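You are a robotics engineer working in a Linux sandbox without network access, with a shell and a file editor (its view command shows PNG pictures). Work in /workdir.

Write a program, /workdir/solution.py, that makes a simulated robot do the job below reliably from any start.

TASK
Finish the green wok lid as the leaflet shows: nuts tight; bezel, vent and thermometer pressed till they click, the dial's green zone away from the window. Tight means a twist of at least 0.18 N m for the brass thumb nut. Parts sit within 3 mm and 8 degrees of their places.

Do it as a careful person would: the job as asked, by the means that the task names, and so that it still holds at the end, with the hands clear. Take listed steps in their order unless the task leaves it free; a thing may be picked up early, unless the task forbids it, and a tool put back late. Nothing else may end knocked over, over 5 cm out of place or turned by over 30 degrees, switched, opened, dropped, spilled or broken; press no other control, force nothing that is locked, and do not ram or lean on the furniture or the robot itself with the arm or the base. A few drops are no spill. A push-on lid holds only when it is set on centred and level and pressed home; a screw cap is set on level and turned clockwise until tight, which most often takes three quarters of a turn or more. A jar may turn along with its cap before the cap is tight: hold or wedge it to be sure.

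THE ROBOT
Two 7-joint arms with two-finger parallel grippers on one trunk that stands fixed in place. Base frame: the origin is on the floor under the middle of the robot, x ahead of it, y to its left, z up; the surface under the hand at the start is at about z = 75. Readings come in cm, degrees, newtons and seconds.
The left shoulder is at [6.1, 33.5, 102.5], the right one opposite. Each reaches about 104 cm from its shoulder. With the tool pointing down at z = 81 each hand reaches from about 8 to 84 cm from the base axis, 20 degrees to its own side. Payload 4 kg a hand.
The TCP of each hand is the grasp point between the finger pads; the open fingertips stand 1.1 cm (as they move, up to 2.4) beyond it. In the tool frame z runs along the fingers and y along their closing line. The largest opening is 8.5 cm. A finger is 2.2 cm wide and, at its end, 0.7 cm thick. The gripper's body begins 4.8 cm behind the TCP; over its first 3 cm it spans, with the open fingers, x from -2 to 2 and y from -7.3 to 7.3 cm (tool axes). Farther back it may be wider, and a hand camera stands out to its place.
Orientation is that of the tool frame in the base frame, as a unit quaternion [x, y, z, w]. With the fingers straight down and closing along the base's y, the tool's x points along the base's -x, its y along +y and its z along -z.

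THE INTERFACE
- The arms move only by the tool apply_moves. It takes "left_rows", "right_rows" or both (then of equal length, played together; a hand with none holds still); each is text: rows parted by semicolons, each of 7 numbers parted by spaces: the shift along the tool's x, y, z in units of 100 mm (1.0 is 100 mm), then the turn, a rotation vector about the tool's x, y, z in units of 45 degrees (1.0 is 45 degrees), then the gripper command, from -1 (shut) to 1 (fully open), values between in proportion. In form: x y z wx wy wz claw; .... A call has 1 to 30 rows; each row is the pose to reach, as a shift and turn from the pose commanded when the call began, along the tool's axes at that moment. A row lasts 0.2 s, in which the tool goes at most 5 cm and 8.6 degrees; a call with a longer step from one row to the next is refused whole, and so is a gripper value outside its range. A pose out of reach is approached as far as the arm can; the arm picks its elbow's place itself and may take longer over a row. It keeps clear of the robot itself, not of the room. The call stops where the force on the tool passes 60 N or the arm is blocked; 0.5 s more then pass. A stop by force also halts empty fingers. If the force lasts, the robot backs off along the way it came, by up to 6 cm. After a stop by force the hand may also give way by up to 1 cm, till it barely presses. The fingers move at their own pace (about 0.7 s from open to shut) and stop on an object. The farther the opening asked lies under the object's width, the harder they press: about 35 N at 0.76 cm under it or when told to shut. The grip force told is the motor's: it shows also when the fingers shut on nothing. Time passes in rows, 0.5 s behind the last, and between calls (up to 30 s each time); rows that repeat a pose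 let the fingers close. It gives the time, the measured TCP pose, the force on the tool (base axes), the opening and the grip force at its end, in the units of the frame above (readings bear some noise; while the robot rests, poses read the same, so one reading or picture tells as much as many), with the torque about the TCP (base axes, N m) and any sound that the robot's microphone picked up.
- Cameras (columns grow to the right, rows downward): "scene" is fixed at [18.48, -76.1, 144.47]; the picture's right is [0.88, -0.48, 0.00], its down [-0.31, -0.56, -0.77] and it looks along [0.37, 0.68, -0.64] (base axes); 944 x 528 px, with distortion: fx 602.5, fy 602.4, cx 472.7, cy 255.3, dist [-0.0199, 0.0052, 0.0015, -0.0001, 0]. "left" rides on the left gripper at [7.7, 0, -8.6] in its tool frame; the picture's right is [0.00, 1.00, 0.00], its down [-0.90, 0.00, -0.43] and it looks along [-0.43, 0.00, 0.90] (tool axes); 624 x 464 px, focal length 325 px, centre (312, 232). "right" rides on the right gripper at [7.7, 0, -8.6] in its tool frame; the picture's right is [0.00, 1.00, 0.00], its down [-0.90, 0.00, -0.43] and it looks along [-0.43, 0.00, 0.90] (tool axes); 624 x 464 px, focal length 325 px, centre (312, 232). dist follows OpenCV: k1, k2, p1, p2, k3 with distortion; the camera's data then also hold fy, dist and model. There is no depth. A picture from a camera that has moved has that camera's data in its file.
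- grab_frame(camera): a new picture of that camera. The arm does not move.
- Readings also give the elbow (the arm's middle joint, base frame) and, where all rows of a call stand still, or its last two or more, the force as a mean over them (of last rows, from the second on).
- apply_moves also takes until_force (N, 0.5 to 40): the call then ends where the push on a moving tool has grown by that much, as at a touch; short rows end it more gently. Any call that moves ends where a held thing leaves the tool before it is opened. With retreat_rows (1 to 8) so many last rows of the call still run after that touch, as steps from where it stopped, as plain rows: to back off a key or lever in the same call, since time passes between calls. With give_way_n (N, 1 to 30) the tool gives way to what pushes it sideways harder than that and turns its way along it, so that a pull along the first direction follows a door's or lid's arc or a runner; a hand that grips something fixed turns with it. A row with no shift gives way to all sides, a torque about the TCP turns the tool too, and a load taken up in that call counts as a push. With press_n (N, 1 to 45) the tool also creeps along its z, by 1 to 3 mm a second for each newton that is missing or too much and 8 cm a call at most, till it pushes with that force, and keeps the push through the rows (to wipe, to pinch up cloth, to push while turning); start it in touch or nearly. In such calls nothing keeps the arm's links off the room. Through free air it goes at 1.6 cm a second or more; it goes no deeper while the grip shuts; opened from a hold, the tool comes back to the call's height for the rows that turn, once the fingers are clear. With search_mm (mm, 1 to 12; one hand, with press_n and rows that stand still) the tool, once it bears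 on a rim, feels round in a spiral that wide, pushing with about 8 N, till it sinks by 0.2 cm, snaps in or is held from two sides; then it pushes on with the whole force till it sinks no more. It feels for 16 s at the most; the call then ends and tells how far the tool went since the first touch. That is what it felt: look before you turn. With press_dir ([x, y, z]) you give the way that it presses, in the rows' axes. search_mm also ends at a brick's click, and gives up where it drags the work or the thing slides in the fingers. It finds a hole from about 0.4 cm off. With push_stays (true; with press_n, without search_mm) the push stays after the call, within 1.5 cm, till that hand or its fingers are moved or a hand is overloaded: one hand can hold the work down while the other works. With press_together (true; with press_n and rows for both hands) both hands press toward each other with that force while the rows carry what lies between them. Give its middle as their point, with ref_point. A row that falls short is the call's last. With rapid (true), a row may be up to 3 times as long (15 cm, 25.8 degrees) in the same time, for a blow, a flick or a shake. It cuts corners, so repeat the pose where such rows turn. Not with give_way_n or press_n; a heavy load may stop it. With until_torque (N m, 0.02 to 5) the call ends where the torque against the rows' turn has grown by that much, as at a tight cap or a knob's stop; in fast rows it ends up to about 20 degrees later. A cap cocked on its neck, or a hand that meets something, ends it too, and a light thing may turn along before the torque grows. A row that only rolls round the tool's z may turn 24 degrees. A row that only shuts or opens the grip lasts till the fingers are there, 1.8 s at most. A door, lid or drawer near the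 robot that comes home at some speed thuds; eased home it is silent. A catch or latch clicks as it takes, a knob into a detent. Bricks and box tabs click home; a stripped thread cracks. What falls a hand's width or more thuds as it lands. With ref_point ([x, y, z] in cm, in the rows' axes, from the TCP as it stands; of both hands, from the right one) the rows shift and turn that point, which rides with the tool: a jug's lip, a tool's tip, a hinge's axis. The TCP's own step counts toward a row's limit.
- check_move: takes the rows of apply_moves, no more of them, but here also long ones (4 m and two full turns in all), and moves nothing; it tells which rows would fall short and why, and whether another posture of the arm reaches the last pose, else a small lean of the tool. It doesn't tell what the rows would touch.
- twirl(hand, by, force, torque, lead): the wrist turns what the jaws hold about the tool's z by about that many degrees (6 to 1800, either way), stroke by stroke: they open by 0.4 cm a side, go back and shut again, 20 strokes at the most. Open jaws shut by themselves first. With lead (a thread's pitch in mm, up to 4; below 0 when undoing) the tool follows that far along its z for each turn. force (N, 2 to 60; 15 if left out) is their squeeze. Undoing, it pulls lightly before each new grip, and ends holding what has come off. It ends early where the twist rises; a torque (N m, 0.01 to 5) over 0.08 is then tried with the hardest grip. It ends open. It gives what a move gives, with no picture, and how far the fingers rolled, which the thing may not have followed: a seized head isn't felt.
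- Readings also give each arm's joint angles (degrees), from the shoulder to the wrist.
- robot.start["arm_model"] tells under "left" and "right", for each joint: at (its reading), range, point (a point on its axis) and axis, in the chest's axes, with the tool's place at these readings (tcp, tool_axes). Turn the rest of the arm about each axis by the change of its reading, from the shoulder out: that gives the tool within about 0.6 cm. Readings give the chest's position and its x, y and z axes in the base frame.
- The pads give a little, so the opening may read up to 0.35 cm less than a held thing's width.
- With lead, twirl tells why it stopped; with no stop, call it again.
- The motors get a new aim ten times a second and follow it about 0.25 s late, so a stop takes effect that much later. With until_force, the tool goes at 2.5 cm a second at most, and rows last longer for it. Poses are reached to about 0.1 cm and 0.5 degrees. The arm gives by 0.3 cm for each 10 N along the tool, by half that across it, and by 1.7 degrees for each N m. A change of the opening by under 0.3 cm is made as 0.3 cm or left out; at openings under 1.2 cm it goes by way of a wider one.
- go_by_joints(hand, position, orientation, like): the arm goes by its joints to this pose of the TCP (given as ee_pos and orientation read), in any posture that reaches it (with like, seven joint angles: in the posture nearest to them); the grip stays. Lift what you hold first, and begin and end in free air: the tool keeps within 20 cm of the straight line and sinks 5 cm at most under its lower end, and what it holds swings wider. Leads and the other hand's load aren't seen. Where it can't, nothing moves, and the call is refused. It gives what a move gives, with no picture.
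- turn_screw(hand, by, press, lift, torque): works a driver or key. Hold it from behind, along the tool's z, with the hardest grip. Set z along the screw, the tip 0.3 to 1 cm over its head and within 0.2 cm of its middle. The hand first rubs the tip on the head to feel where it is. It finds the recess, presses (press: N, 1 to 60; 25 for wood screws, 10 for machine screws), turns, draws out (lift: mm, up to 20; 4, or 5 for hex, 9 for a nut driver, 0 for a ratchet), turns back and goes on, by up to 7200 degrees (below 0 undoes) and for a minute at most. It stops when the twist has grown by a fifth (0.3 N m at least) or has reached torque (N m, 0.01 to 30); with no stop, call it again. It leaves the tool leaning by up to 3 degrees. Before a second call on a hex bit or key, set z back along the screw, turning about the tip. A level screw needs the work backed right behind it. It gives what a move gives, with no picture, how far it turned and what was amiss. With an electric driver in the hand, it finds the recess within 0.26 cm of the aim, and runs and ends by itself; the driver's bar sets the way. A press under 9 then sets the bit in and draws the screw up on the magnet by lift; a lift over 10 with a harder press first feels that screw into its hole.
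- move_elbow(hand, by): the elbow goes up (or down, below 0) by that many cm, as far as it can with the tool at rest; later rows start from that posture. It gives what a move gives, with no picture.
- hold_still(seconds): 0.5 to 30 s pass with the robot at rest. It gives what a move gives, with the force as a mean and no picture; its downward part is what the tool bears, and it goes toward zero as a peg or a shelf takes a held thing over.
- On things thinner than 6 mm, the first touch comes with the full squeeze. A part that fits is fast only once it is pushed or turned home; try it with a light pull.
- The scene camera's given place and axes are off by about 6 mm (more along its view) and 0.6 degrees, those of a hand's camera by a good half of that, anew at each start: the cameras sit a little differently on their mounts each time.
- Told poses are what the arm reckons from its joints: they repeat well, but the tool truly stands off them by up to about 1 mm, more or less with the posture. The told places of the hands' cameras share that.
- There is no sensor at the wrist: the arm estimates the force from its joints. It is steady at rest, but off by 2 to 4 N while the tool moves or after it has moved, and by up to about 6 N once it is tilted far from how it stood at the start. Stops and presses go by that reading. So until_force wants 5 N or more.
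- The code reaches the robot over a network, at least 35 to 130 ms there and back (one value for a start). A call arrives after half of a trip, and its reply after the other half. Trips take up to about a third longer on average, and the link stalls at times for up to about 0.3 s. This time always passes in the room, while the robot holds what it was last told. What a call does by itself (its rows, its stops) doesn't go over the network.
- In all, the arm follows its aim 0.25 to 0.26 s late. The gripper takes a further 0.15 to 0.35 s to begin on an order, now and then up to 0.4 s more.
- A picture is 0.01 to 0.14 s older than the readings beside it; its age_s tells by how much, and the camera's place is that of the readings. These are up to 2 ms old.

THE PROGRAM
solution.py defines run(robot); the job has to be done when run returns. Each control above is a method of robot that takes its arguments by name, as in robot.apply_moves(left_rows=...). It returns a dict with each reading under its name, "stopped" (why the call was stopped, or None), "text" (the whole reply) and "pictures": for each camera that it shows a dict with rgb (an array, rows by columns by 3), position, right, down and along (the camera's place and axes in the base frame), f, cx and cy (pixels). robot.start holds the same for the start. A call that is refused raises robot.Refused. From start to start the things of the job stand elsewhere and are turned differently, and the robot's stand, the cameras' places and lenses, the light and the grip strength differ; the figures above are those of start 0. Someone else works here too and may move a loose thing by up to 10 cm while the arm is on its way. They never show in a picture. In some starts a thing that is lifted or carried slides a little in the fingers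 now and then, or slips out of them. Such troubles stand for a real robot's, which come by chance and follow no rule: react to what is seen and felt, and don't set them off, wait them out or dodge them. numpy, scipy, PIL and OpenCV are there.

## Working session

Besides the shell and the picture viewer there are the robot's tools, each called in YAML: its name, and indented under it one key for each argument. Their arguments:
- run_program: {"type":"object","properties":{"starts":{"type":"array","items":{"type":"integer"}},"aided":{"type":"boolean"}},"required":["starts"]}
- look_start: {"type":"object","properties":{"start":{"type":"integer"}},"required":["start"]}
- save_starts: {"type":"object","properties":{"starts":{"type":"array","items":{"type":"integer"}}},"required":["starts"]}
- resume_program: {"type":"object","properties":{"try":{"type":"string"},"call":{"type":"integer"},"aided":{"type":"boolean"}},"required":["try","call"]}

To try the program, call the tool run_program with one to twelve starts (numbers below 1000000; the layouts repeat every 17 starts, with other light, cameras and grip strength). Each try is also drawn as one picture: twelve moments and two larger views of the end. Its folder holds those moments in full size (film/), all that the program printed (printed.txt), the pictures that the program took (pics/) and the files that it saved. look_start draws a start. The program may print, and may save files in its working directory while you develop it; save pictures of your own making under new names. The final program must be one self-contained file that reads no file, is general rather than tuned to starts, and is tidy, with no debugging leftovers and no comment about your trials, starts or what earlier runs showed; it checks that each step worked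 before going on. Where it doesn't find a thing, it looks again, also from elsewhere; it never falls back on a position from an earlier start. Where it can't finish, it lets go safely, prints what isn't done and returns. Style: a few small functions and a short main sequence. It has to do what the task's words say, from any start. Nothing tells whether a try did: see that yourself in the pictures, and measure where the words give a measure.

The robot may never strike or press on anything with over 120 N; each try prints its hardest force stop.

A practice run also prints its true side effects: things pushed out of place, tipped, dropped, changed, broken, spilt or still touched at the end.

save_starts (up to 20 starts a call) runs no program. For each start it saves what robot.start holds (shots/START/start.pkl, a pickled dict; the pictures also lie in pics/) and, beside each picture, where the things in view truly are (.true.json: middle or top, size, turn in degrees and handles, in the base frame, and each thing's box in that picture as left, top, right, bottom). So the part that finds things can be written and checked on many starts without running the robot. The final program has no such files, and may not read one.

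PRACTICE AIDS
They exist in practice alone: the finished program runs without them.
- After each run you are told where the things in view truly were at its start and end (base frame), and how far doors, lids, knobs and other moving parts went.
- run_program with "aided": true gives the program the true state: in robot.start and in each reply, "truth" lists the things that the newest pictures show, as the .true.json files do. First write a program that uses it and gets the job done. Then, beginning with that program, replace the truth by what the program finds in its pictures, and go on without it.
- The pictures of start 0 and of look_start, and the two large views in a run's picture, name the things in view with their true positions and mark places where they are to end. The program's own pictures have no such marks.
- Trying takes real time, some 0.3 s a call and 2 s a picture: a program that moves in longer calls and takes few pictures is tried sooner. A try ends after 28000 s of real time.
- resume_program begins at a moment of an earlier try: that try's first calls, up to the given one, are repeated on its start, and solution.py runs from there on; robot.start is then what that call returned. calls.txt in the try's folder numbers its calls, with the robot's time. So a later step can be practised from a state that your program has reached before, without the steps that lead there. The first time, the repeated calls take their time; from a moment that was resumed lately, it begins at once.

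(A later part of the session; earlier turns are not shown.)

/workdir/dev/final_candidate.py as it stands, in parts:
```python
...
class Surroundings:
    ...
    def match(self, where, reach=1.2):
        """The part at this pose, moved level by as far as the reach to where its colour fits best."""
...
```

```bash
cd /workdir; cat > /tmp/grips.py <<'E'
exec(open('/workdir/dev/lib.py').read())
import re
rows=[]
for f in sorted(glob.glob('/workdir/runs/0[12][0-9]_start*/log.txt')):
    run=f.split('/')[-2]
    if run<'015': continue
    L=open(f).read().split('\n')
    for i,l in enumerate(L):
        m=re.match(r'===== fetch (\w+) (\w+) cost (\S+) from \[(.*?)\] ax\[(.*?)\] .*held \[(.*?)\] ax\[(.*?)\].*leans (\d+) (\d+)',l)
        if not m: continue
        name=m.group(1); 
        if name not in sys.argv[1:]: continue
        pos=np.array(m.group(4).split(),float); held=np.array(m.group(6).split(),float); hax=np.array(m.group(7).split(),float)
        seq=[]; 
        for k in range(i+1,min(i+40,len(L))):
            if L[k].startswith(('=====','DONE')): seq.append(L[k][:4]); break
            if L[k].startswith('SETBACK'): seq.append(L[k]); break
            seq.append(L[k])
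        j=[k for k,s in enumerate(seq) if 'until_force' in s]
        if not j: continue
        g=lambda s:(np.array(re.search(r'\[(.*?)\] F',s).group(1).split(),float),re.search(r' w(\S+)',s).group(1))
        try: a,b=g(seq[j[0]]),g(seq[j[0]+1])
        except Exception: continue
        sg=[s for s in seq if s.startswith('sighted')]; z=float(re.findall(r'\[(.*?)\]',sg[0])[1].split()[2]) if sg else pos[2]
        hm=[s for s in seq if s.startswith('held')]
        print(run,name,m.group(2)[0],'cost',m.group(3),pos.round(1),'held',held,hax.round(0),'lean',m.group(8),m.group(9),'dz %.2f'%(a[0][2]-z-held[2]) if m.group(8)=='0' else '', 'rose %.2f'%(b[0][2]-a[0][2]),b[1],re.search(r'moved \[.*?\]',hm[0]).group(0) if hm else '',seq[-1][:50] if seq[-1].startswith('SETB') and 'test' not in seq[-1] else '')
E
python3 /tmp/grips.py shield
```

```text
015_start34 shield r cost 8.1 [ 75.7 -31.4  76.2] held [0.   0.   2.17] [-0. -0.] lean 0 0 dz -0.05 rose 0.02 3.41/27 moved [-0.03 -0.    0.09] 
015_start35 shield r cost 5.1 [ 70.9 -36.5  76.2] held [ 0.   -0.    2.17] [-10.   0.] lean 10 10  rose 0.00 3.40/26 moved [-0.03 -0.01  0.09] 
015_start36 shield r cost 7.9 [ 75.7 -21.5  76.2] held [ 0.   -0.    2.42] [10.  0.] lean 10 10  rose 0.05 3.39/24 moved [ 0.03 -0.   -0.  ] 
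015_start37 shield r cost 10.5 [ 80.8 -31.4  76.2] held [0.   0.   2.02] [0. 9.] lean 9 9  rose 0.04 3.40/37 moved [ 0.02 -0.04  0.  ] 
015_start38 shield r cost 7.3 [ 75.8 -26.5  76.2] held [-0.6  -0.    2.42] [-0. -0.] lean 0 0 dz -0.03 rose 0.28 2.60/0  SETBACK shield the fingers did not get the shield
015_start38 shield r cost 9.2 [ 77.1 -26.4  76.2] held [0.59 0.   2.13] [10.  0.] lean 10 10  rose 0.03 3.40/31 moved [-0.01 -0.01  0.07] 
015_start40 shield r cost 6.9 [ 75.8 -21.5  76.2] held [-0.   -0.    2.42] [-10.  -0.] lean 10 10  rose 0.01 3.39/32 moved [-0.03  0.    0.06] 
015_start42 shield r cost 5.0 [ 70.8 -36.5  76.2] held [-0.   -0.    2.17] [10. -0.] lean 10 10  rose 0.01 3.39/28 moved [ 0.01 -0.    0.05] 
015_start43 shield r cost 5.6 [ 70.8 -31.5  76.2] held [ 0.   -0.    2.27] [10. -0.] lean 10 10  rose 0.03 3.40/30 moved [0.   0.   0.09] SETBACK shield the shield has left the fingers
015_start43 shield r cost 7.4 [ 71.  -31.4  76.2] held [ 0.   -0.    2.17] [-0.  0.] lean 0 0 dz -0.06 rose -0.03 3.40/30 moved [-0.02 -0.01  0.08] 
015_start46 shield r cost 5.9 [ 75.8 -21.6  76.2] held [0.   0.   2.17] [10. -0.] lean 10 10  rose 0.04 3.39/35 moved [-0.03 -0.01  0.06] 
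015_start47 shield r cost 7.4 [ 70.8 -31.6  76.2] held [-0.    0.    2.17] [0. 0.] lean 0 0 dz -0.07 rose 0.12 3.40/42 moved [-0.01 -0.01  0.04] 
015_start50 shield r cost 2.3 [ 70.9 -26.6  76.2] held [ 0.   -0.    2.27] [0. 0.] lean 0 0 dz -0.00 rose 0.03 3.41/29 moved [-0.   -0.01  0.04] 
015_start54 shield r cost 10.5 [ 80.6 -31.4  76.2] held [-0.    0.    2.02] [0. 9.] lean 9 9  rose 0.05 3.40/32 moved [-0.04 -0.04  0.06] 
016_start51 shield r cost 8.2 [ 75.7 -31.5  76.2] held [0.   0.   2.17] [0. 0.] lean 0 0 dz -0.01 rose 0.13 3.40/44 moved [ 0.   -0.    0.06] 
016_start52 shield r cost 5.1 [ 70.7 -36.5  76.2] held [-0.    0.    2.17] [-10.  -0.] lean 10 11  rose 0.04 3.40/31 moved [-0.   -0.    0.04] 
016_start56 shield r cost 9.4 [ 75.8 -16.6  76.2] held [ 0.59 -0.    1.98] [10.  0.] lean 10 10  rose 0.05 3.40/26 moved [0.02 0.   0.01] 
016_start58 shield r cost 7.2 [ 75.3 -21.4  76.2] held [-0.    0.    2.42] [-10.   0.] lean 10 10  rose 0.00 3.40/32 moved [-0.   -0.   -0.01] 
016_start59 shield r cost 7.4 [ 70.8 -36.5  76.2] held [ 0.   -0.    2.17] [-0.  0.] lean 0 0 dz -0.01 rose 0.00 3.41/32 moved [-0.   -0.01  0.09] SETBACK shield the shield has left the fingers
016_start59 shield r cost 7.9 [ 63.1 -10.8  80.7] held [0.   0.   2.27] [-0. -0.] lean 0 0 dz -0.07 rose 0.05 2.60/0  SETBACK shield the fingers did not get the shield
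016_start59 shield r cost 8.1 [ 62.8 -10.5  80.7] held [0.   0.   2.17] [-10.   5.] lean 11 11  rose 0.08 2.64/2  SETBACK shield the fingers did not get the shield
016_start59 shield r cost 5.9 [ 62.8 -10.6  81.5] held [0.59 0.   2.13] [10.  0.] lean 10 10  rose -0.01 2.55/0  SETBACK shield the fingers did not get the shield
016_start59 shield r cost 13.0 [ 62.6 -10.4  80.8] held [0.   0.   1.87] [ 0. 13.] lean 16 13  rose 0.03 2.60/2  SETBACK shield the fingers did not get the shield
016_start61 shield r cost 6.6 [ 70.8 -36.3  76.2] held [ 0.   -0.    2.42] [10. -0.] lean 10 10  rose 0.01 3.39/26 moved [-0.01  0.    0.06] 
016_start62 shield r cost 5.6 [ 70.8 -31.6  76.2] held [0.   0.   2.27] [10.  0.] lean 10 10  rose 0.09 3.39/36 moved [ 0.04 -0.    0.04] 
016_start63 shield r cost 5.6 [ 75.8 -21.5  76.2] held [0.   0.   2.17] [ 0. -0.] lean 0 0 dz 0.00 rose 0.04 3.41/29 moved [-0.04 -0.    0.05] 
016_start64 shield r cost 7.4 [ 70.8 -31.4  76.2] held [-0.    0.    2.17] [ 0. -0.] lean 0 0 dz -0.01 rose 0.05 3.41/36 moved [ 0.01  0.   -0.01] 
016_start65 shield r cost 7.6 [ 75.7 -31.5  76.2] held [0.   0.   2.42] [-10.   0.] lean 10 10  rose 0.10 3.40/30 moved [-0.02 -0.01  0.04] 
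016_start66 shield r cost 7.4 [ 70.8 -26.6  76.2] held [ 0.   -0.    2.17] [0. 0.] lean 0 0 dz -0.02 rose 0.02 3.40/29 moved [ 0.   -0.   -0.02] 
017_start68 shield r cost 7.9 [ 75.8 -31.7  76.2] held [-0.    0.    2.17] [ 0. -0.] lean 0 0 dz -0.04 rose 0.08 3.40/37 moved [-0.  -0.   0.1] 
017_start69 shield r cost 6.4 [ 70.8 -36.5  76.2] held [0.   0.   2.42] [10. -0.] lean 10 10  rose 0.05 3.39/42 moved [ 0.03 -0.    0.05] 
017_start70 shield r cost 9.1 [ 75.9 -21.4  76.2] held [0.59 0.   2.13] [10.  0.] lean 10 10  rose 0.04 3.41/41 moved [ 0.01 -0.    0.06] 
017_start70 shield r cost 10.2 [ 76.1 -21.4  76.2] held [ 0.   -0.    2.02] [-0.  9.] lean 9 9  rose -0.02 3.41/41 moved [-0.02 -0.03 -0.01] 
017_start72 shield r cost 9.0 [ 75.9 -26.4  76.2] held [0.59 0.   1.78] [10. -0.] lean 10 10  rose 0.01 3.39/43 moved [-0.   -0.01  0.09] 
017_start72 shield r cost 7.8 [ 76.2 -26.4  76.2] held [-0.6  -0.    2.42] [ 0. -0.] lean 0 0 dz -0.04 rose -0.02 3.39/43 moved [-0.04 -0.01  0.06] 
017_start73 shield r cost 6.3 [ 75.5 -16.6  76.2] held [-0.   -0.    2.17] [10.  0.] lean 10 10  rose 0.12 3.40/44 moved [ 0.06 -0.    0.09] 
017_start75 shield r cost 6.0 [ 75.4 -21.5  76.2] held [-0.    0.    2.27] [10.  0.] lean 10 10  rose 0.01 3.40/32 moved [ 0.01 -0.    0.01] 
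017_start78 shield r cost 7.1 [ 70.9 -36.5  76.2] held [-0.    0.    2.42] [-10.  -0.] lean 10 10  rose 0.00 3.40/30 moved [0.   0.   0.04] 
017_start79 shield r cost 5.0 [ 70.8 -31.5  76.2] held [0.   0.   2.17] [-10.   0.] lean 10 10  rose -0.01 3.40/42 moved [-0.02  0.    0.05] 
017_start82 shield r cost 7.6 [ 75.9 -31.4  76.2] held [0.   0.   2.42] [-10.   0.] lean 10 10  rose 0.01 3.40/33 moved [-0.04 -0.    0.04] 
017_start84 shield r cost 5.0 [ 70.8 -26.6  76.2] held [0.   0.   2.17] [-10.  -0.] lean 10 10  rose 0.04 3.40/32 moved [ 0.02 -0.    0.01] SETBACK shield the shield is not on its place
018_start85 shield r cost 2.9 [ 75.9 -31.5  76.2] held [0.   0.   2.17] [-0. -0.] lean 0 0 dz 0.01 rose 0.03 3.39/35 moved [ 0.   -0.01  0.07] 
018_start85 shield r cost 2.9 [ 75.9 -31.5  76.2] held [-0.    0.    2.17] [ 0. -0.] lean 0 0 dz -0.04 rose 0.03 3.39/35 moved [-0.03 -0.01  0.08] 
018_start86 shield r cost 2.2 [ 70.8 -36.4  76.2] held [-0.    0.    2.17] [ 0. -0.] lean 0 0 dz 0.07 rose -0.01 3.38/38 moved [-0.   -0.01  0.02] 
018_start87 shield r cost 6.5 [ 75.9 -21.5  76.2] held [0.   0.   2.17] [-0.  5.] lean 5 5  rose 0.01 3.38/38 moved [ 0.01 -0.03 -0.02] 
018_start88 shield r cost 8.3 [ 80.8 -31.4  76.2] held [0.   0.   2.17] [0. 5.] lean 5 5  rose 0.12 3.40/29 moved [ 0.02 -0.02 -0.  ] 
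018_start88 shield r cost 8.2 [ 79.4 -25.4  76.2] held [-0.59  0.    2.07] [10. -0.] lean 10 10  rose 0.02 3.40/31 moved [-0.01  0.    0.29] 
018_start91 shield r cost 3.2 [ 75.8 -21.5  76.2] held [0.   0.   2.17] [-0. -0.] lean 0 0 dz 0.06 rose 0.01 3.40/40 moved [ 0.   -0.    0.05] 
018_start91 shield r cost 5.3 [ 69.9 -16.7  76.2] held [0.6  0.   2.42] [ 0. -0.] lean 0 0 dz 0.02 rose 0.00 2.60/0  SETBACK shield the fingers did not get the shield
018_start91 shield r cost 5.8 [ 70.  -16.5  75. ] held [ 0.6  -0.    2.42] [ 0. -0.] lean 0 0 dz 0.01 rose 0.23 2.60/0 moved [-0.03  0.01 -0.03] 
018_start92 shield r cost 2.7 [ 75.2 -21.3  76.2] held [0.   0.   2.17] [ 0. -0.] lean 0 0 dz -0.06 rose 0.05 3.40/36 moved [-0.02 -0.01  0.15] 
021_start92 shield r cost 2.5 [52.7  0.9 80.2] held [ 0.   -0.    2.42] [0. 0.] lean 0 0 dz -0.00 rose 0.17 2.60/0  SETBACK shield the fingers did not get the shield
024_start114 shield r cost 7.4 [ 75.8 -21.4  76.2] held [0.   0.   2.42] [10. -0.] lean 10 10  rose 0.00 3.40/31 moved [ 0.01 -0.01  0.06] 
024_start115 shield r cost 7.4 [ 70.7 -31.4  76.2] held [0.   0.   2.17] [0. 0.] lean 0 0 dz -0.10 rose 0.04 3.40/32 moved [0.02 0.   0.02] 
024_start116 shield r cost 6.8 [ 75.7 -31.4  76.2] held [0.   0.   2.42] [10.  0.] lean 10 10  rose 0.00 3.40/27 moved [-0.   -0.01 -0.02] 
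024_start117 shield r cost 5.0 [ 70.7 -26.6  76.2] held [-0.    0.    2.17] [10.  0.] lean 10 10  rose 0.01 3.40/34 moved [-0.01 -0.    0.03] 
024_start118 shield r cost 7.5 [ 70.7 -26.5  76.2] held [0.   0.   2.17] [ 0. -0.] lean 0 1 dz -0.01 rose 0.00 3.39/24 moved [-0.01 -0.01  0.12] 
024_start119 shield r cost 6.8 [ 75.8 -31.5  76.2] held [ 0.   -0.    2.42] [10.  0.] lean 10 10  rose 0.04 3.41/33 moved [-0.  -0.   0.1] 
024_start120 shield r cost 7.5 [ 70.8 -36.6  76.2] held [0.   0.   2.17] [0. 0.] lean 0 0 dz -0.04 rose 0.02 3.40/34 moved [ 0.02 -0.01  0.04] 
024_start121 shield r cost 9.0 [ 75.7 -21.5  76.2] held [0.59 0.   2.13] [10. -0.] lean 10 10  rose -0.01 3.39/28 moved [ 0.02 -0.01  0.08] 
024_start122 shield r cost 10.5 [ 80.8 -31.4  76.2] held [-0.    0.    2.02] [0. 9.] lean 9 9  rose -0.01 3.40/26 moved [ 0.03 -0.03 -0.01] 
024_start123 shield r cost 8.5 [ 75.8 -26.5  76.2] held [0.59 0.   2.13] [10.  0.] lean 10 10  rose 0.03 3.39/33 moved [ 0.   -0.    0.06] 
024_start124 shield r cost 9.8 [ 75.9 -16.5  76.2] held [0.59 0.   1.98] [10. -0.] lean 10 10  rose 0.02 3.39/29 moved [ 0.02 -0.    0.04] 
024_start125 shield r cost 6.0 [ 75.8 -21.5  76.2] held [0.6  0.   2.42] [-0.  0.] lean 0 0 dz 0.05 rose 0.17 2.61/0  SETBACK shield the fingers did not get the shield
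024_start125 shield r cost 7.6 [ 76.5 -21.5  76.2] held [0.   0.   1.87] [-0. -5.] lean 5 5  rose -0.01 3.39/29 moved [ 0.01  0.02 -0.01] 
026_start115 shield r cost 7.4 [ 70.7 -31.4  76.2] held [ 0.   -0.    2.17] [0. 0.] lean 0 0 dz -0.05 rose -0.01 3.40/32 moved [-0.01 -0.    0.07] 
026_start124 shield r cost 8.2 [ 75.9 -16.5  76.2] held [0.   0.   2.17] [10.  5.] lean 11 11  rose 0.02 3.39/28 moved [-0.01 -0.02  0.01] 
026_start129 shield r cost 7.6 [ 70.6 -36.5  76.2] held [-0.   -0.    2.17] [-0.  0.] lean 0 0 dz -0.01 rose 0.00 3.39/38 moved [-0.    0.    0.06] 
026_start138 shield r cost 9.2 [ 75.8 -21.6  76.2] held [0.6  0.   2.42] [-0. -0.] lean 0 0 dz 0.01 rose 0.27 2.64/0  SETBACK shield the fingers did not get the shield
026_start138 shield r cost 9.8 [ 76.7 -21.5  76.2] held [0.59 0.   2.13] [10. -0.] lean 10 10  rose 0.04 3.41/31  SETBACK shield the shield has left the fingers
026_start138 shield r cost 11.2 [ 77.  -21.4  76.2] held [ 0.   -0.    2.27] [10.  0.] lean 10 10  rose 0.01 3.41/31 moved [ 0.03 -0.01 -0.01] 
026_start139 shield r cost 10.5 [ 80.8 -31.6  76.2] held [0.   0.   2.02] [0. 9.] lean 9 9  rose 0.01 3.39/31 moved [ 0.02 -0.04  0.09] 
026_start140 shield r cost 6.6 [ 75.7 -26.5  76.2] held [ 0.6  -0.    2.17] [-0.  0.] lean 0 0 dz -0.07 rose 0.10 3.39/40 moved [ 0.02 -0.    0.04] 
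026_start141 shield r cost 6.9 [ 75.8 -16.4  76.2] held [-0.    0.    2.17] [10. -0.] lean 10 10  rose 0.03 3.41/30 moved [-0.01 -0.01  0.07] 
026_start142 shield r cost 8.6 [ 75.8 -21.6  76.2] held [0.   0.   1.42] [ 0. -5.] lean 5 5  rose 0.04 3.40/43 moved [-0.01  0.02  0.02] 
026_start143 shield r cost 8.2 [ 75.3 -21.5  76.2] held [0.   0.   2.17] [-0. -0.] lean 0 0 dz -0.02 rose 0.02 3.39/36 moved [-0.03 -0.    0.1 ] 
026_start144 shield r cost 5.0 [ 70.8 -36.4  76.2] held [0.   0.   2.17] [-10.   0.] lean 10 10  rose 0.00 3.40/35 moved [ 0.01  0.   -0.05] 
026_start145 shield r cost 7.4 [ 70.8 -31.4  76.2] held [-0.    0.    2.17] [0. 0.] lean 0 0 dz -0.05 rose -0.01 3.40/30 moved [-0.05 -0.    0.07] 
026_start146 shield r cost 5.3 [ 70.8 -36.4  76.2] held [0.   0.   2.17] [10. -0.] lean 10 10  rose 0.02 3.40/36 moved [-0.02 -0.    0.05] 
```

```bash
cd /workdir; python3 /tmp/grips.py pane | cut -c1-220
```

```text
015_start34 pane l cost 0.5 [65.9 23.3 76.8] held [ 0.   -0.    2.27] [-0.  0.] lean 0 0 dz -0.12 rose 0.04 4.60/28 moved [-0.02 -0.01  0.06] 
015_start35 pane l cost 0.5 [60.2 18.4 76.8] held [-0.   -0.    2.27] [-0.  0.] lean 0 0 dz 0.04 rose -0.01 4.61/20 moved [-0.05 -0.01  0.06] 
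015_start36 pane l cost 0.4 [65.8 33.7 76.8] held [0.   0.   2.27] [ 0. -0.] lean 0 0 dz -0.00 rose -0.01 4.54/18 moved [-0.03  0.   -0.06] 
015_start37 pane l cost 2.1 [70.9 23.3 76.8] held [-0.04  0.    2.27] [10.  0.] lean 10 10  rose 0.01 4.56/37 moved [-0.08 -0.    0.07] 
015_start38 pane l cost 0.4 [66.  28.5 76.8] held [-0.    0.    2.28] [ 0. -0.] lean 0 0 dz -0.03 rose 0.03 4.60/29 moved [ 0.02 -0.02  0.06] 
015_start40 pane l cost 0.6 [66.2 32.8 76.8] held [ 0.   -0.    2.27] [-0.  0.] lean 0 0 dz -0.09 rose 0.01 4.53/26 moved [-0.04 -0.02  0.13] 
015_start42 pane l cost 2.0 [60.8 17.8 76.8] held [ 0.   -0.    2.28] [-0.  0.] lean 0 0 dz -0.03 rose 0.03 4.59/22 moved [ 0.02 -0.01 -0.01] 
015_start43 pane l cost 0.5 [60.8 23.3 76.8] held [0.   0.   2.27] [-0.  0.] lean 0 0 dz -0.04 rose 0.00 4.56/29 moved [-0.05 -0.01  0.06] 
015_start46 pane l cost 0.5 [65.8 33.5 76.8] held [ 0.   -0.    2.27] [-0. -0.] lean 0 0 dz 0.03 rose 0.00 4.55/35 moved [-0.05 -0.01  0.06] 
015_start47 pane l cost 1.0 [61.  23.4 76.8] held [0.   0.   2.27] [-0.  0.] lean 0 0 dz 0.01 rose 0.02 4.55/43 moved [-0.08 -0.02  0.08] 
015_start50 pane l cost 1.9 [60.6 28.8 76.8] held [ 0.   -0.    2.28] [ 0. -0.] lean 0 0 dz 0.00 rose 0.04 4.56/29 moved [-0.03 -0.01  0.05] 
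015_start54 pane l cost 2.1 [71.  23.5 76.8] held [-0.04  0.    2.27] [10.  0.] lean 10 10  rose -0.01 4.55/33 moved [-0.07 -0.    0.05] 
016_start51 pane l cost 0.6 [65.9 23.4 76.8] held [0.   0.   2.28] [-0.  0.] lean 0 0 dz -0.01 rose 0.04 4.56/35 moved [-0.04 -0.    0.05] 
016_start52 pane l cost 0.5 [60.1 18.3 76.8] held [0.   0.   2.28] [-0.  0.] lean 0 0 dz -0.10 rose 0.12 4.55/31 moved [-0.04 -0.02  0.06] 
016_start53 pane l cost 1.0 [65.7 33.5 76.8] held [-0.    0.    2.27] [ 0. -0.] lean 0 0 dz -0.08 rose 0.04 4.59/21 moved [-0.06 -0.    0.12] 
016_start56 pane l cost 0.4 [65.9 38.4 76.8] held [ 0.   -0.    2.28] [-0.  0.] lean 0 0 dz -0.01 rose 0.02 4.61/22 moved [ 0.   -0.01 -0.04] 
016_start58 pane l cost 0.6 [65.4 33.1 76.8] held [-0.   -0.    2.28] [-0.  0.] lean 0 0 dz 0.01 rose 0.01 4.56/26 moved [-0.05 -0.01 -0.  ] 
016_start59 pane l cost 2.0 [60.8 17.8 76.8] held [0.   0.   2.28] [ 0. -0.] lean 0 0 dz -0.01 rose 0.02 4.60/24 moved [ 0.   -0.    0.02] 
016_start61 pane l cost 1.9 [61.7 18.  76.8] held [ 0.   -0.    2.28] [0. 0.] lean 0 0 dz -0.05 rose 0.03 4.55/19 moved [-0.02  0.   -0.04] 
016_start62 pane l cost 0.5 [60.8 23.5 76.8] held [0.   0.   2.28] [-0. -0.] lean 0 0 dz -0.02 rose 0.00 4.54/31 moved [-0.04 -0.01  0.09] 
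016_start63 pane l cost 0.4 [65.9 33.5 76.8] held [0.   0.   2.27] [ 0. -0.] lean 0 0 dz 0.02 rose 0.01 4.56/29 moved [-0.01 -0.    0.05] 
016_start64 pane l cost 1.0 [60.8 23.3 76.8] held [ 0.   -0.    2.27] [ 0. -0.] lean 0 0 dz -0.01 rose 0.05 4.56/35 moved [-0.05 -0.01  0.05] 
016_start65 pane l cost 0.4 [66.  23.4 76.8] held [-0.   -0.    2.27] [ 0. -0.] lean 0 0 dz -0.07 rose 0.02 4.60/23 moved [-0.06  0.    0.02] 
016_start66 pane l cost 2.0 [60.7 27.8 76.8] held [0.   0.   2.28] [ 0. -0.] lean 0 0 dz 0.05 rose 0.01 4.60/24 moved [-0.05 -0.01  0.05] 
017_start68 pane l cost 0.6 [65.8 23.3 76.8] held [0.   0.   2.27] [0. 0.] lean 0 0 dz -0.00 rose -0.01 4.60/37 moved [-0.03 -0.    0.06] 
017_start69 pane l cost 0.5 [60.1 18.4 76.8] held [ 0.   -0.    2.28] [-0.  0.] lean 0 0 dz -0.04 rose 0.02 4.58/34 moved [-0.05 -0.01  0.07] 
017_start69 pane l cost 2.2 [54.9 -9.5 80.2] held [0.   0.   2.38] [0. 0.] lean 0 0 dz -0.00 rose 0.16 3.85/0 moved [-0.08 -0.01 -0.01] 
017_start70 pane l cost 0.5 [65.8 33.7 76.8] held [0.   0.   2.27] [-0. -0.] lean 0 0 dz -0.00 rose 0.00 4.56/32 moved [-0.01 -0.   -0.05] 
017_start72 pane l cost 0.4 [66.1 28.5 76.8] held [ 0.   -0.    2.27] [0. 0.] lean 0 0 dz -0.05 rose -0.01 4.54/42 moved [-0.05 -0.   -0.02] SETBACK pane the pane has left the fingers
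017_start72 pane r cost 3.5 [61.1 -4.3 79.4] held [0.35 0.   2.38] [-0. -0.] lean 0 0 dz -0.01 rose 0.36 3.84/0  SETBACK pane the fingers did not get the pane
017_start72 pane r cost 4.2 [61.3 -4.3 79.4] held [0.7  0.   2.37] [0. 0.] lean 0 0 dz 0.01 rose 0.39 3.65/1 moved [-0.05  0.   -0.07] 
017_start73 pane l cost 0.5 [65.9 38.3 76.8] held [0.   0.   2.27] [ 0. -0.] lean 0 0 dz 0.03 rose 0.04 4.60/44 moved [-0.09  0.    0.06] 
017_start75 pane l cost 0.4 [65.1 33.2 76.8] held [0.   0.   2.28] [ 0. -0.] lean 0 0 dz 0.04 rose 0.01 4.56/24 moved [-0.   -0.01 -0.02] 
017_start77 pane l cost 0.5 [60.9 23.4 76.8] held [-0.    0.    2.28] [ 0. -0.] lean 0 0 dz -0.02 rose 0.00 4.56/30 moved [-0.06 -0.02  0.07] 
017_start78 pane l cost 0.4 [61.5 17.9 76.8] held [-0.   -0.    2.28] [-0.  0.] lean 0 0 dz -0.06 rose 0.05 4.56/26 moved [-0.05  0.    0.01] 
017_start79 pane l cost 0.5 [60.9 23.4 76.8] held [0.   0.   2.27] [ 0. -0.] lean 0 0 dz 0.02 rose 0.01 4.55/42 moved [-0.04 -0.01  0.06] 
017_start79 pane r cost 3.4 [57.1  9.3 75. ] held [ 0.35 -0.    2.38] [-0.  0.] lean 0 0 dz 0.01 rose 0.36 3.70/1 moved [-0.01 -0.   -0.12] 
017_start81 pane l cost 0.5 [60.9 23.4 76.8] held [-0.    0.    2.27] [-0.  0.] lean 0 0 dz -0.03 rose 0.02 4.56/22 moved [-0.   -0.   -0.03] 
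017_start82 pane l cost 0.4 [65.9 23.3 76.8] held [ 0.   -0.    2.27] [0. 0.] lean 0 0 dz -0.03 rose 0.05 4.60/32 moved [-0.06 -0.01  0.07] 
017_start84 pane l cost 0.5 [60.6 29.  76.8] held [-0.    0.    2.27] [0. 0.] lean 0 0 dz 0.02 rose 0.04 4.60/28 moved [-0.07 -0.03  0.05] 
018_start100 pane l cost 1.9 [60.7 27.8 76.8] held [ 0.   -0.    2.28] [ 0. -0.] lean 0 0 dz -0.10 rose 0.03 4.55/20 moved [-0.01 -0.01  0.03] 
018_start89 pane l cost 0.4 [66.1 28.5 76.8] held [0.   0.   2.28] [0. 0.] lean 0 0 dz -0.01 rose 0.00 4.57/34 moved [-0.06 -0.01  0.09] 
018_start93 pane l cost 0.5 [61.  17.8 76.8] held [0.   0.   2.28] [0. 0.] lean 0 0 dz -0.07 rose 0.02 4.59/38 moved [-0.02  0.   -0.  ] 
018_start95 pane l cost 0.4 [61.5 18.  76.8] held [-0.    0.    2.27] [-0. -0.] lean 0 0 dz 0.03 rose 0.03 4.56/40 moved [ 0.03 -0.01 -0.07] 
018_start97 pane l cost 0.5 [65.8 33.5 76.8] held [0.   0.   2.28] [-0.  0.] lean 0 0 dz -0.03 rose 0.02 4.55/39 moved [-0.07  0.    0.04] 
018_start99 pane l cost 0.5 [66.1 23.4 76.8] held [0.   0.   2.28] [ 0. -0.] lean 0 0 dz -0.01 rose 0.04 4.56/36 moved [-0.04 -0.01  0.05] 
024_start114 pane l cost 0.5 [66.  33.6 76.8] held [-0.   -0.    2.27] [ 0. -0.] lean 0 0 dz 0.00 rose 0.02 4.60/32 moved [-0.06 -0.02  0.05] 
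024_start115 pane l cost 0.5 [60.9 23.3 76.8] held [ 0.   -0.    2.27] [ 0. -0.] lean 0 0 dz 0.01 rose 0.03 4.61/32 moved [-0.03 -0.01 -0.01] 
024_start116 pane l cost 0.5 [66.  23.2 76.8] held [0.   0.   2.28] [ 0. -0.] lean 0 0 dz -0.08 rose 0.04 4.56/23 moved [-0.03 -0.01  0.07] 
024_start117 pane l cost 0.5 [60.6 27.8 76.8] held [0.   0.   2.28] [-0.  0.] lean 0 0 dz 0.03 rose 0.04 4.55/27 moved [-0.04 -0.01  0.06] 
024_start118 pane l cost 0.5 [60.6 29.  76.8] held [-0.    0.    2.27] [-0.  0.] lean 0 0 dz 0.07 rose 0.01 4.58/25 moved [-0.03 -0.02  0.06] 
024_start119 pane l cost 0.6 [65.8 23.3 76.8] held [0.   0.   2.28] [-0.  0.] lean 0 0 dz 0.04 rose 0.01 4.59/33 moved [-0.05 -0.01  0.03] 
024_start120 pane l cost 0.5 [60.2 18.4 76.8] held [0.   0.   2.28] [ 0. -0.] lean 0 0 dz -0.03 rose 0.05 4.60/33 moved [-0.09 -0.01  0.05] 
024_start121 pane l cost 0.4 [65.9 33.7 76.8] held [ 0.   -0.    2.27] [ 0. -0.] lean 0 0 dz 0.03 rose 0.02 4.56/28 moved [-0.04 -0.    0.04] 
024_start122 pane l cost 2.4 [70.9 23.5 76.8] held [0.   0.   2.28] [ 0. -0.] lean 0 0 dz 0.00 rose 0.01 4.59/22 moved [-0.08 -0.    0.04] 
024_start123 pane l cost 0.4 [66.1 28.7 76.8] held [ 0.   -0.    2.27] [-0. -0.] lean 0 0 dz 0.05 rose 0.01 4.58/25 moved [-0.06 -0.01  0.11] 
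024_start124 pane l cost 0.4 [66.  38.3 76.8] held [-0.    0.    2.28] [-0.  0.] lean 0 0 dz -0.03 rose 0.01 4.59/22 moved [ 0.   -0.01  0.11] 
024_start125 pane l cost 0.4 [66.2 32.8 76.8] held [ 0.   -0.    2.27] [-0.  0.] lean 0 0 dz -0.01 rose 0.01 4.59/29 moved [-0.03 -0.    0.04] 
026_start115 pane l cost 0.5 [60.9 23.3 76.8] held [-0.    0.    2.28] [-0.  0.] lean 0 0 dz -0.03 rose -0.01 4.61/32 moved [ 0.    0.01 -0.04] 
026_start124 pane l cost 0.4 [66.  38.3 76.8] held [-0.    0.    2.27] [0. 0.] lean 0 0 dz -0.03 rose -0.01 4.59/22 moved [-0.08 -0.01  0.1 ] 
026_start129 pane l cost 0.5 [61.6 17.9 76.8] held [-0.    0.    2.28] [-0. -0.] lean 0 0 dz 0.00 rose 0.01 4.60/33 moved [-0.02 -0.01  0.03] 
026_start138 pane l cost 0.5 [65.8 33.7 76.8] held [-0.   -0.    2.27] [-0. -0.] lean 0 0 dz 0.02 rose -0.02 4.56/28 moved [-0.04  0.   -0.  ] 
026_start139 pane l cost 2.1 [70.8 23.3 76.8] held [-0.04 -0.    2.27] [10. -0.] lean 10 10  rose 0.00 4.55/31 moved [0.02 0.   0.07] 
026_start140 pane l cost 0.5 [66.  28.4 76.8] held [0.   0.   2.28] [-0. -0.] lean 0 0 dz 0.00 rose 0.01 4.55/31 moved [-0.07 -0.01  0.06] SETBACK pane the pane has left the fingers
026_start140 pane r cost 1.5 [52.7 15.5 75.4] held [ 0.   -0.    2.27] [0. 0.] lean 9 0  rose 0.06 4.55/31 moved [ 0.04 -0.01 -0.08] 
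026_start141 pane l cost 0.5 [65.8 38.4 76.8] held [-0.    0.    2.27] [0. 0.] lean 0 0 dz 0.03 rose 0.02 4.60/25 moved [-0.04  0.    0.04] 
026_start142 pane l cost 0.5 [66.3 32.9 76.8] held [-0.    0.    2.27] [-0.  0.] lean 0 0 dz 0.10 rose 0.14 3.84/1  SETBACK pane the fingers did not get the pane
026_start142 pane l cost 2.2 [67.7 31.9 76.5] held [-0.04  0.    2.27] [10.  0.] lean 10 10  rose 0.04 4.52/34 moved [-0.04 -0.01  0.05] 
026_start143 pane l cost 0.5 [65.3 33.1 76.8] held [-0.   -0.    2.27] [-0.  0.] lean 0 0 dz -0.01 rose 0.03 4.55/36 moved [-0.05 -0.01 -0.02] 
026_start144 pane l cost 0.5 [61.  17.7 76.8] held [0.   0.   2.27] [-0.  0.] lean 0 0 dz 0.01 rose 0.02 4.60/35 moved [ 0.01  0.   -0.02] 
026_start145 pane l cost 0.4 [60.9 23.4 76.8] held [0.   0.   2.28] [0. 0.] lean 0 0 dz 0.01 rose 0.02 4.52/29 moved [-0.11 -0.02  0.04] 
026_start146 pane l cost 0.5 [61.6 18.  76.8] held [0.   0.   2.27] [-0. -0.] lean 0 0 dz -0.01 rose 0.04 4.61/35 moved [ 0.01 -0.01  0.05] 
```

```bash
cd /workdir; ls; cat build.sh; grep -n "def grips" -A75 src/f_plan.py
```

```text
__pycache__
build.sh
dev
lg
lgx
pics
runs
shots
solution.py
src
src_old2
src_old3
src_old4
src_old5
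src_old6
start0
v
#!/bin/bash
# build.sh [dev files...] : without arguments builds the final program
cd /workdir
if [ $# -eq 0 ]; then cat src/[a-z]_*.py | grep -v '#D$' > solution.py; else cat src/[a-z]_*.py "$@" > solution.py; fi
python3 -m py_compile solution.py && wc -l solution.py
54:def grips(name):
55-    """The ways to hold a part across its axis, each with a cost for how little of it the pads cover."""
56-    shape, kind, found = SHAPES[name], KINDS[name], []
57-    heights = np.arange(0.01, shape.height, 0.02)
58-    radii = shape.CELL * np.array([np.flatnonzero(shape.section[int(h / shape.CELL) + 1]).max() for h in heights])
59-    offsets = (0, -0.6, 0.6, -2.5, 2.5) if shape.long else (0,) if kind.wall else (0, -0.35, 0.35, -0.7, 0.7)
60-    depths = (-0.45, -0.3) * shape.long + (-0.1, 0.05, 0.15, 0.3, 0.45, 0.65, 0.9)
61-    for lean, offset, depth in itertools.product(range(-180, 180, 10), offsets, depths):
62-        axes, along, off = tool_axes(0, lean).T, offset * shape.long, offset * (not shape.long)
63-        x, _, z = (np.outer(heights - kind.grip_height, axes[:, 2]) + [off, 0, -depth]).T
64-        radius = radii[(np.abs(x) < PAD_HALF_WIDTH + 0.2) & (z < 0.15)].max(initial=0)
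65-        covered = 0.02 * np.sum((np.abs(x) < PAD_HALF_WIDTH - 0.2) & (z < 0) & (radii > radius - 0.09))
66-        if covered < 0.19 or radius < np.interp(kind.grip_height, heights, radii) - 0.1:
67-            continue
68-        width = kind.wall or 2 * (radius + shape.core[1])
69-        cost = 8 * (1.3 - min(covered / min(0.8, 0.7 * shape.height), 1) - min(depth + 0.15, 0.3)) + 2 * abs(offset)
70-        rolls = [roll for roll in (0, -5, 5, -9, 9, -13, 13) if not roll or (shape.long and depth > abs(roll) / 35)]
71-        for side, roll in itertools.product((-1, 1) if kind.wall else (0,), rolls):
72-            middle = [off, side * (shape.radius - width / 2), fingertip(width) - depth]
73-            rolled = axes @ turn([1, 0, 0], roll)
74-            held = pose(middle - rolled @ [along, 0, kind.grip_height], rolled)
75-            found.append((cost + abs(roll) / 2, Load(name, held, width)))
76-    return found
77-
78-
79-def spins(shape, first=0):
80-    """The turns about its axis that leave a part's outline as it is."""
81-    return np.array([pose(axes=turn(UP, first + angle)) for angle in range(0, 360, 180 if shape.long else 10)])
82-
83-
84-def leans(tools):
85-    return 180 - tilt(tools)
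86-
87-
88-def rate(arm, relief, load, tools, goal=None):
89-    """The cost of having the hand at each of these poses, and how far above each it has to stay."""
90-    rise = goal.step.depth + 0.5 if goal and goal.step else 0
91-    costs = np.maximum(arm.strain(tools), arm.strain(shifted(tools, rise * UP)))
92-    costs += (leans(tools) / 28) ** 2 + leans(tools) / 20
93-    costs[(leans(tools) > (goal.lean + 2 if goal else STEEPEST)) | (np.abs(tools[:, 2, 1]) > 0.3)] = np.inf
94-    if goal and not goal.step:    # a part that lies on its side is best taken up again with its top toward the robot
95-        costs += 8 * (1 + tools[:, 0, :3] @ load.held[:3, 2])
96-    lifts, able = np.zeros(len(tools)), np.isfinite(costs)
97-    if able.any():
98-        needed = np.maximum(*[relief.lift_needed(tools[able], hand_points(round(load.width + extra, 1)))
99-                              for extra in (0, CLEARANCE)])
100-        lifts[able] = np.maximum(needed[:, 0], 0)
101-        cramped = (needed[:, 1:3] > lifts[able, None] + 0.11) @ [4, 1.5] + 0.5 * (needed[:, 3] > lifts[able] + 2.1)
102-        costs[able] += np.where(needed[:, 0] > (goal.drop if goal else GRAZE), np.inf, cramped + 2 * lifts[able])
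103-    return costs, lifts
104-
105-
106-def suits(load, goal):
107-    """A part that is to be screwed on has to lie on the axis of the wrist."""
108-    return goal.lean > 0 or (abs(load.held[0, 3]) < 0.2 and tilt(load.held) > 176)
109-
110-
111-def plan_place(arm, relief, load, goal):
112-    """The easiest way for an arm to bring a load to its goal."""
113-    held = load.held
114-    if not goal.keyed and not load.shape.long:
115-        held = held @ pose(axes=turn(UP, heading(held[1, :2]) - 90))
116-    places = goal.poses[:1 if goal.keyed else None] @ inverse(held)
117-    costs, lifts = rate(arm, relief, load, places, replace(goal, lean=goal.lean + 3, drop=goal.drop + 0.25))
118-    costs += np.abs(arm.posture(places)[3] - arm.posture(arm.tool[None])[3]) / 200
119-    best = costs.argmin()
120-    return Plan(costs[best] if suits(load, goal) else np.inf, arm, load, goal, places[best], lifts[best])
121-
122-
123-def plan_move(arms, relief, part, goal):
124-    """The easiest way for one arm to take a part from where it is to its goal, or None."""
125-    lying = 3 < tilt(part.where) < 177 and not part.shape.long
126-    turns = spins(part.shape, heading(part.where[2, :2]) if lying else 0)
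127-    options, best = [], None
128-    for cost, load in grips(part.name):
129-        least = [leans(poses @ inverse(load.held)).min() for poses in (part.where @ turns, goal.poses)]
```

```bash
cd /workdir; grep -n "def grip(" -A70 src/i_work.py; cat /tmp/sub.py
```

```text
42:def grip(arm, load, tool):
43-    """Closes the fingers at this pose, or else a little deeper. Tells by how much they had to go deeper."""
44-    for deeper in 0, 0.5:
45-        arm.lower(arm.tool[2, 3] - tool[2, 3] + deeper)
46-        if arm.tool[2, 3] > tool[2, 3] + 0.4:
47-            raise Setback(f'something is in the way of the {load.name}')
48-        arm.open_to(0 if KINDS[load.name].locks else load.width - SQUEEZE)
49-        if abs(arm.opening - load.width) < 0.5:
50-            return deeper
51-        arm.open_to(max(arm.opening, load.width) + CLEARANCE)
52-    raise Setback(f'the fingers did not get the {load.name}')
53-
54-
55-def pick(bench, plan):
56-    """Takes the part up, unless it proves to be turned otherwise than the plan has it."""
57-    arm, load = plan.arm, plan.load
58-    arm.width = load.width + CLEARANCE
59-    bench.go(arm, shifted(plan.pick, 4.5 * UP))
60-    plan.part.where = sighted(bench, arm, plan.part).where
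61-    tool = plan.part.where @ inverse(load.held)
62-    if angle_between(tool[:3, 1], plan.pick[:3, 1]) < 15:
63-        arm.settle(shifted(tool, 2 * UP))
64-        if not grip(arm, load, tool):
65-            load.held[[0, 2], 3] = (inverse(arm.tool) @ plan.part.where)[[0, 2], 3]
66-        arm.load = load
67-        bench.parts.remove(plan.part)
68-        arm.rise(4)
69-        inspect_load(arm)
70-
71-
72-def plan_fetch(bench, step, part):
73-    """The easiest way to take a part that a step needs, straight to the lid if that can be done; or None."""
74-    relief = bench.relief(but=part)
75-    ways = (plan_move(bench.arms, relief, part, goal) for goal in goals(step, bench.lid, relief, tilt(part.where)))
76-    plan = next(filter(None, ways), None)
77-    return plan and replace(plan, cost=plan.cost + 50 * (plan.goal.step is not step) + 100 * (part.score < SURE))
78-
79-
80-def plan_nudge(bench, part):
81-    """The easiest push with shut fingers against a part's flank that has free room ahead of it, or None."""
82-    relief, points, plans = bench.relief(but=part), apply(part.where, part.shape.points), []
83-    bottom = points[:, 2].min()
84-    for way in ring_edges(0, 1, 24)[:, :3]:
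85-        behind = (part.middle - points) @ way
86-        flank, top = behind.max(), points[behind > behind.max() - 0.6, 2].max()
87-        ahead = relief.under(points + np.multiply.outer([1, 2, 3], way)[:, None])[..., 1:3]
88-        crowding = np.clip(ahead - bottom - 0.2, 0, 1).mean()
89-        start = [*(part.middle - (flank + 1.2) * way)[:2], max(top - 0.6, bottom + 0.12)]
90-        for arm, side, pitch in itertools.product(bench.arms, (-90, 90), (-30, 0, 30)):
91-            tool = pose(start, turn(UP, heading(way) + side)) @ inverse(lowest_edge(0, pitch))
92-            tools = between(tool, shifted(tool, NUDGE * way), 0, 0.5)
93-            cost = rate(arm, relief, Load(part.name, pose(), 0), tools)[0].max() + flank + 40 * crowding
94-            plans.append(Plan(cost, arm, None, None, tools[-1], 0, tool, part))
95-    return cheapest(plans)
96-
97-
98-def nudge(bench, step, part):
99-    """Pushes a part that can't be taken as it lies a little way off, or over."""
100-    plan = plan_nudge(bench, part) if distance(part.where, step.on(bench.lid)) > 1 else None
101-    if plan:
102-        note('nudge', plan.arm.side, 'cost %.1f' % plan.cost, fmt(part.where), plan.pick[:3, 3], plan.place[:3, 3])  #D
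103-        plan.arm.width = 0
104-        bench.go(plan.arm, shifted(plan.pick, 4 * UP))
105-        plan.arm.settle(shifted(plan.pick, 1.5 * UP))
106-        plan.arm.lower(1.5)
107-        plan.arm.play(between(plan.arm.tool, plan.place, 0, 0.3), until_force=7)
108-        plan.arm.rise(4)
109-
110-
111-def fetch(bench, step):
112-    """Gets a part for the step into one of the hands."""
def sub(f,a,b):
    f='/workdir/src/'+[x for x in __import__('os').listdir('/workdir/src') if x.startswith(f+'_')][0]
    s=open(f).read(); assert s.count(a)==1,(f,a,s.count(a)); open(f,'w').write(s.replace(a,b))
def cut(f,a,z,b):
    f='/workdir/src/'+[x for x in __import__('os').listdir('/workdir/src') if x.startswith(f+'_')][0]
    s=open(f).read(); assert s.count(a)==1,(f,a,s.count(a)); i=s.index(a); j=s.index(z,i+1) if z else len(s); open(f,'w').write(s[:i]+b+s[j:])
```

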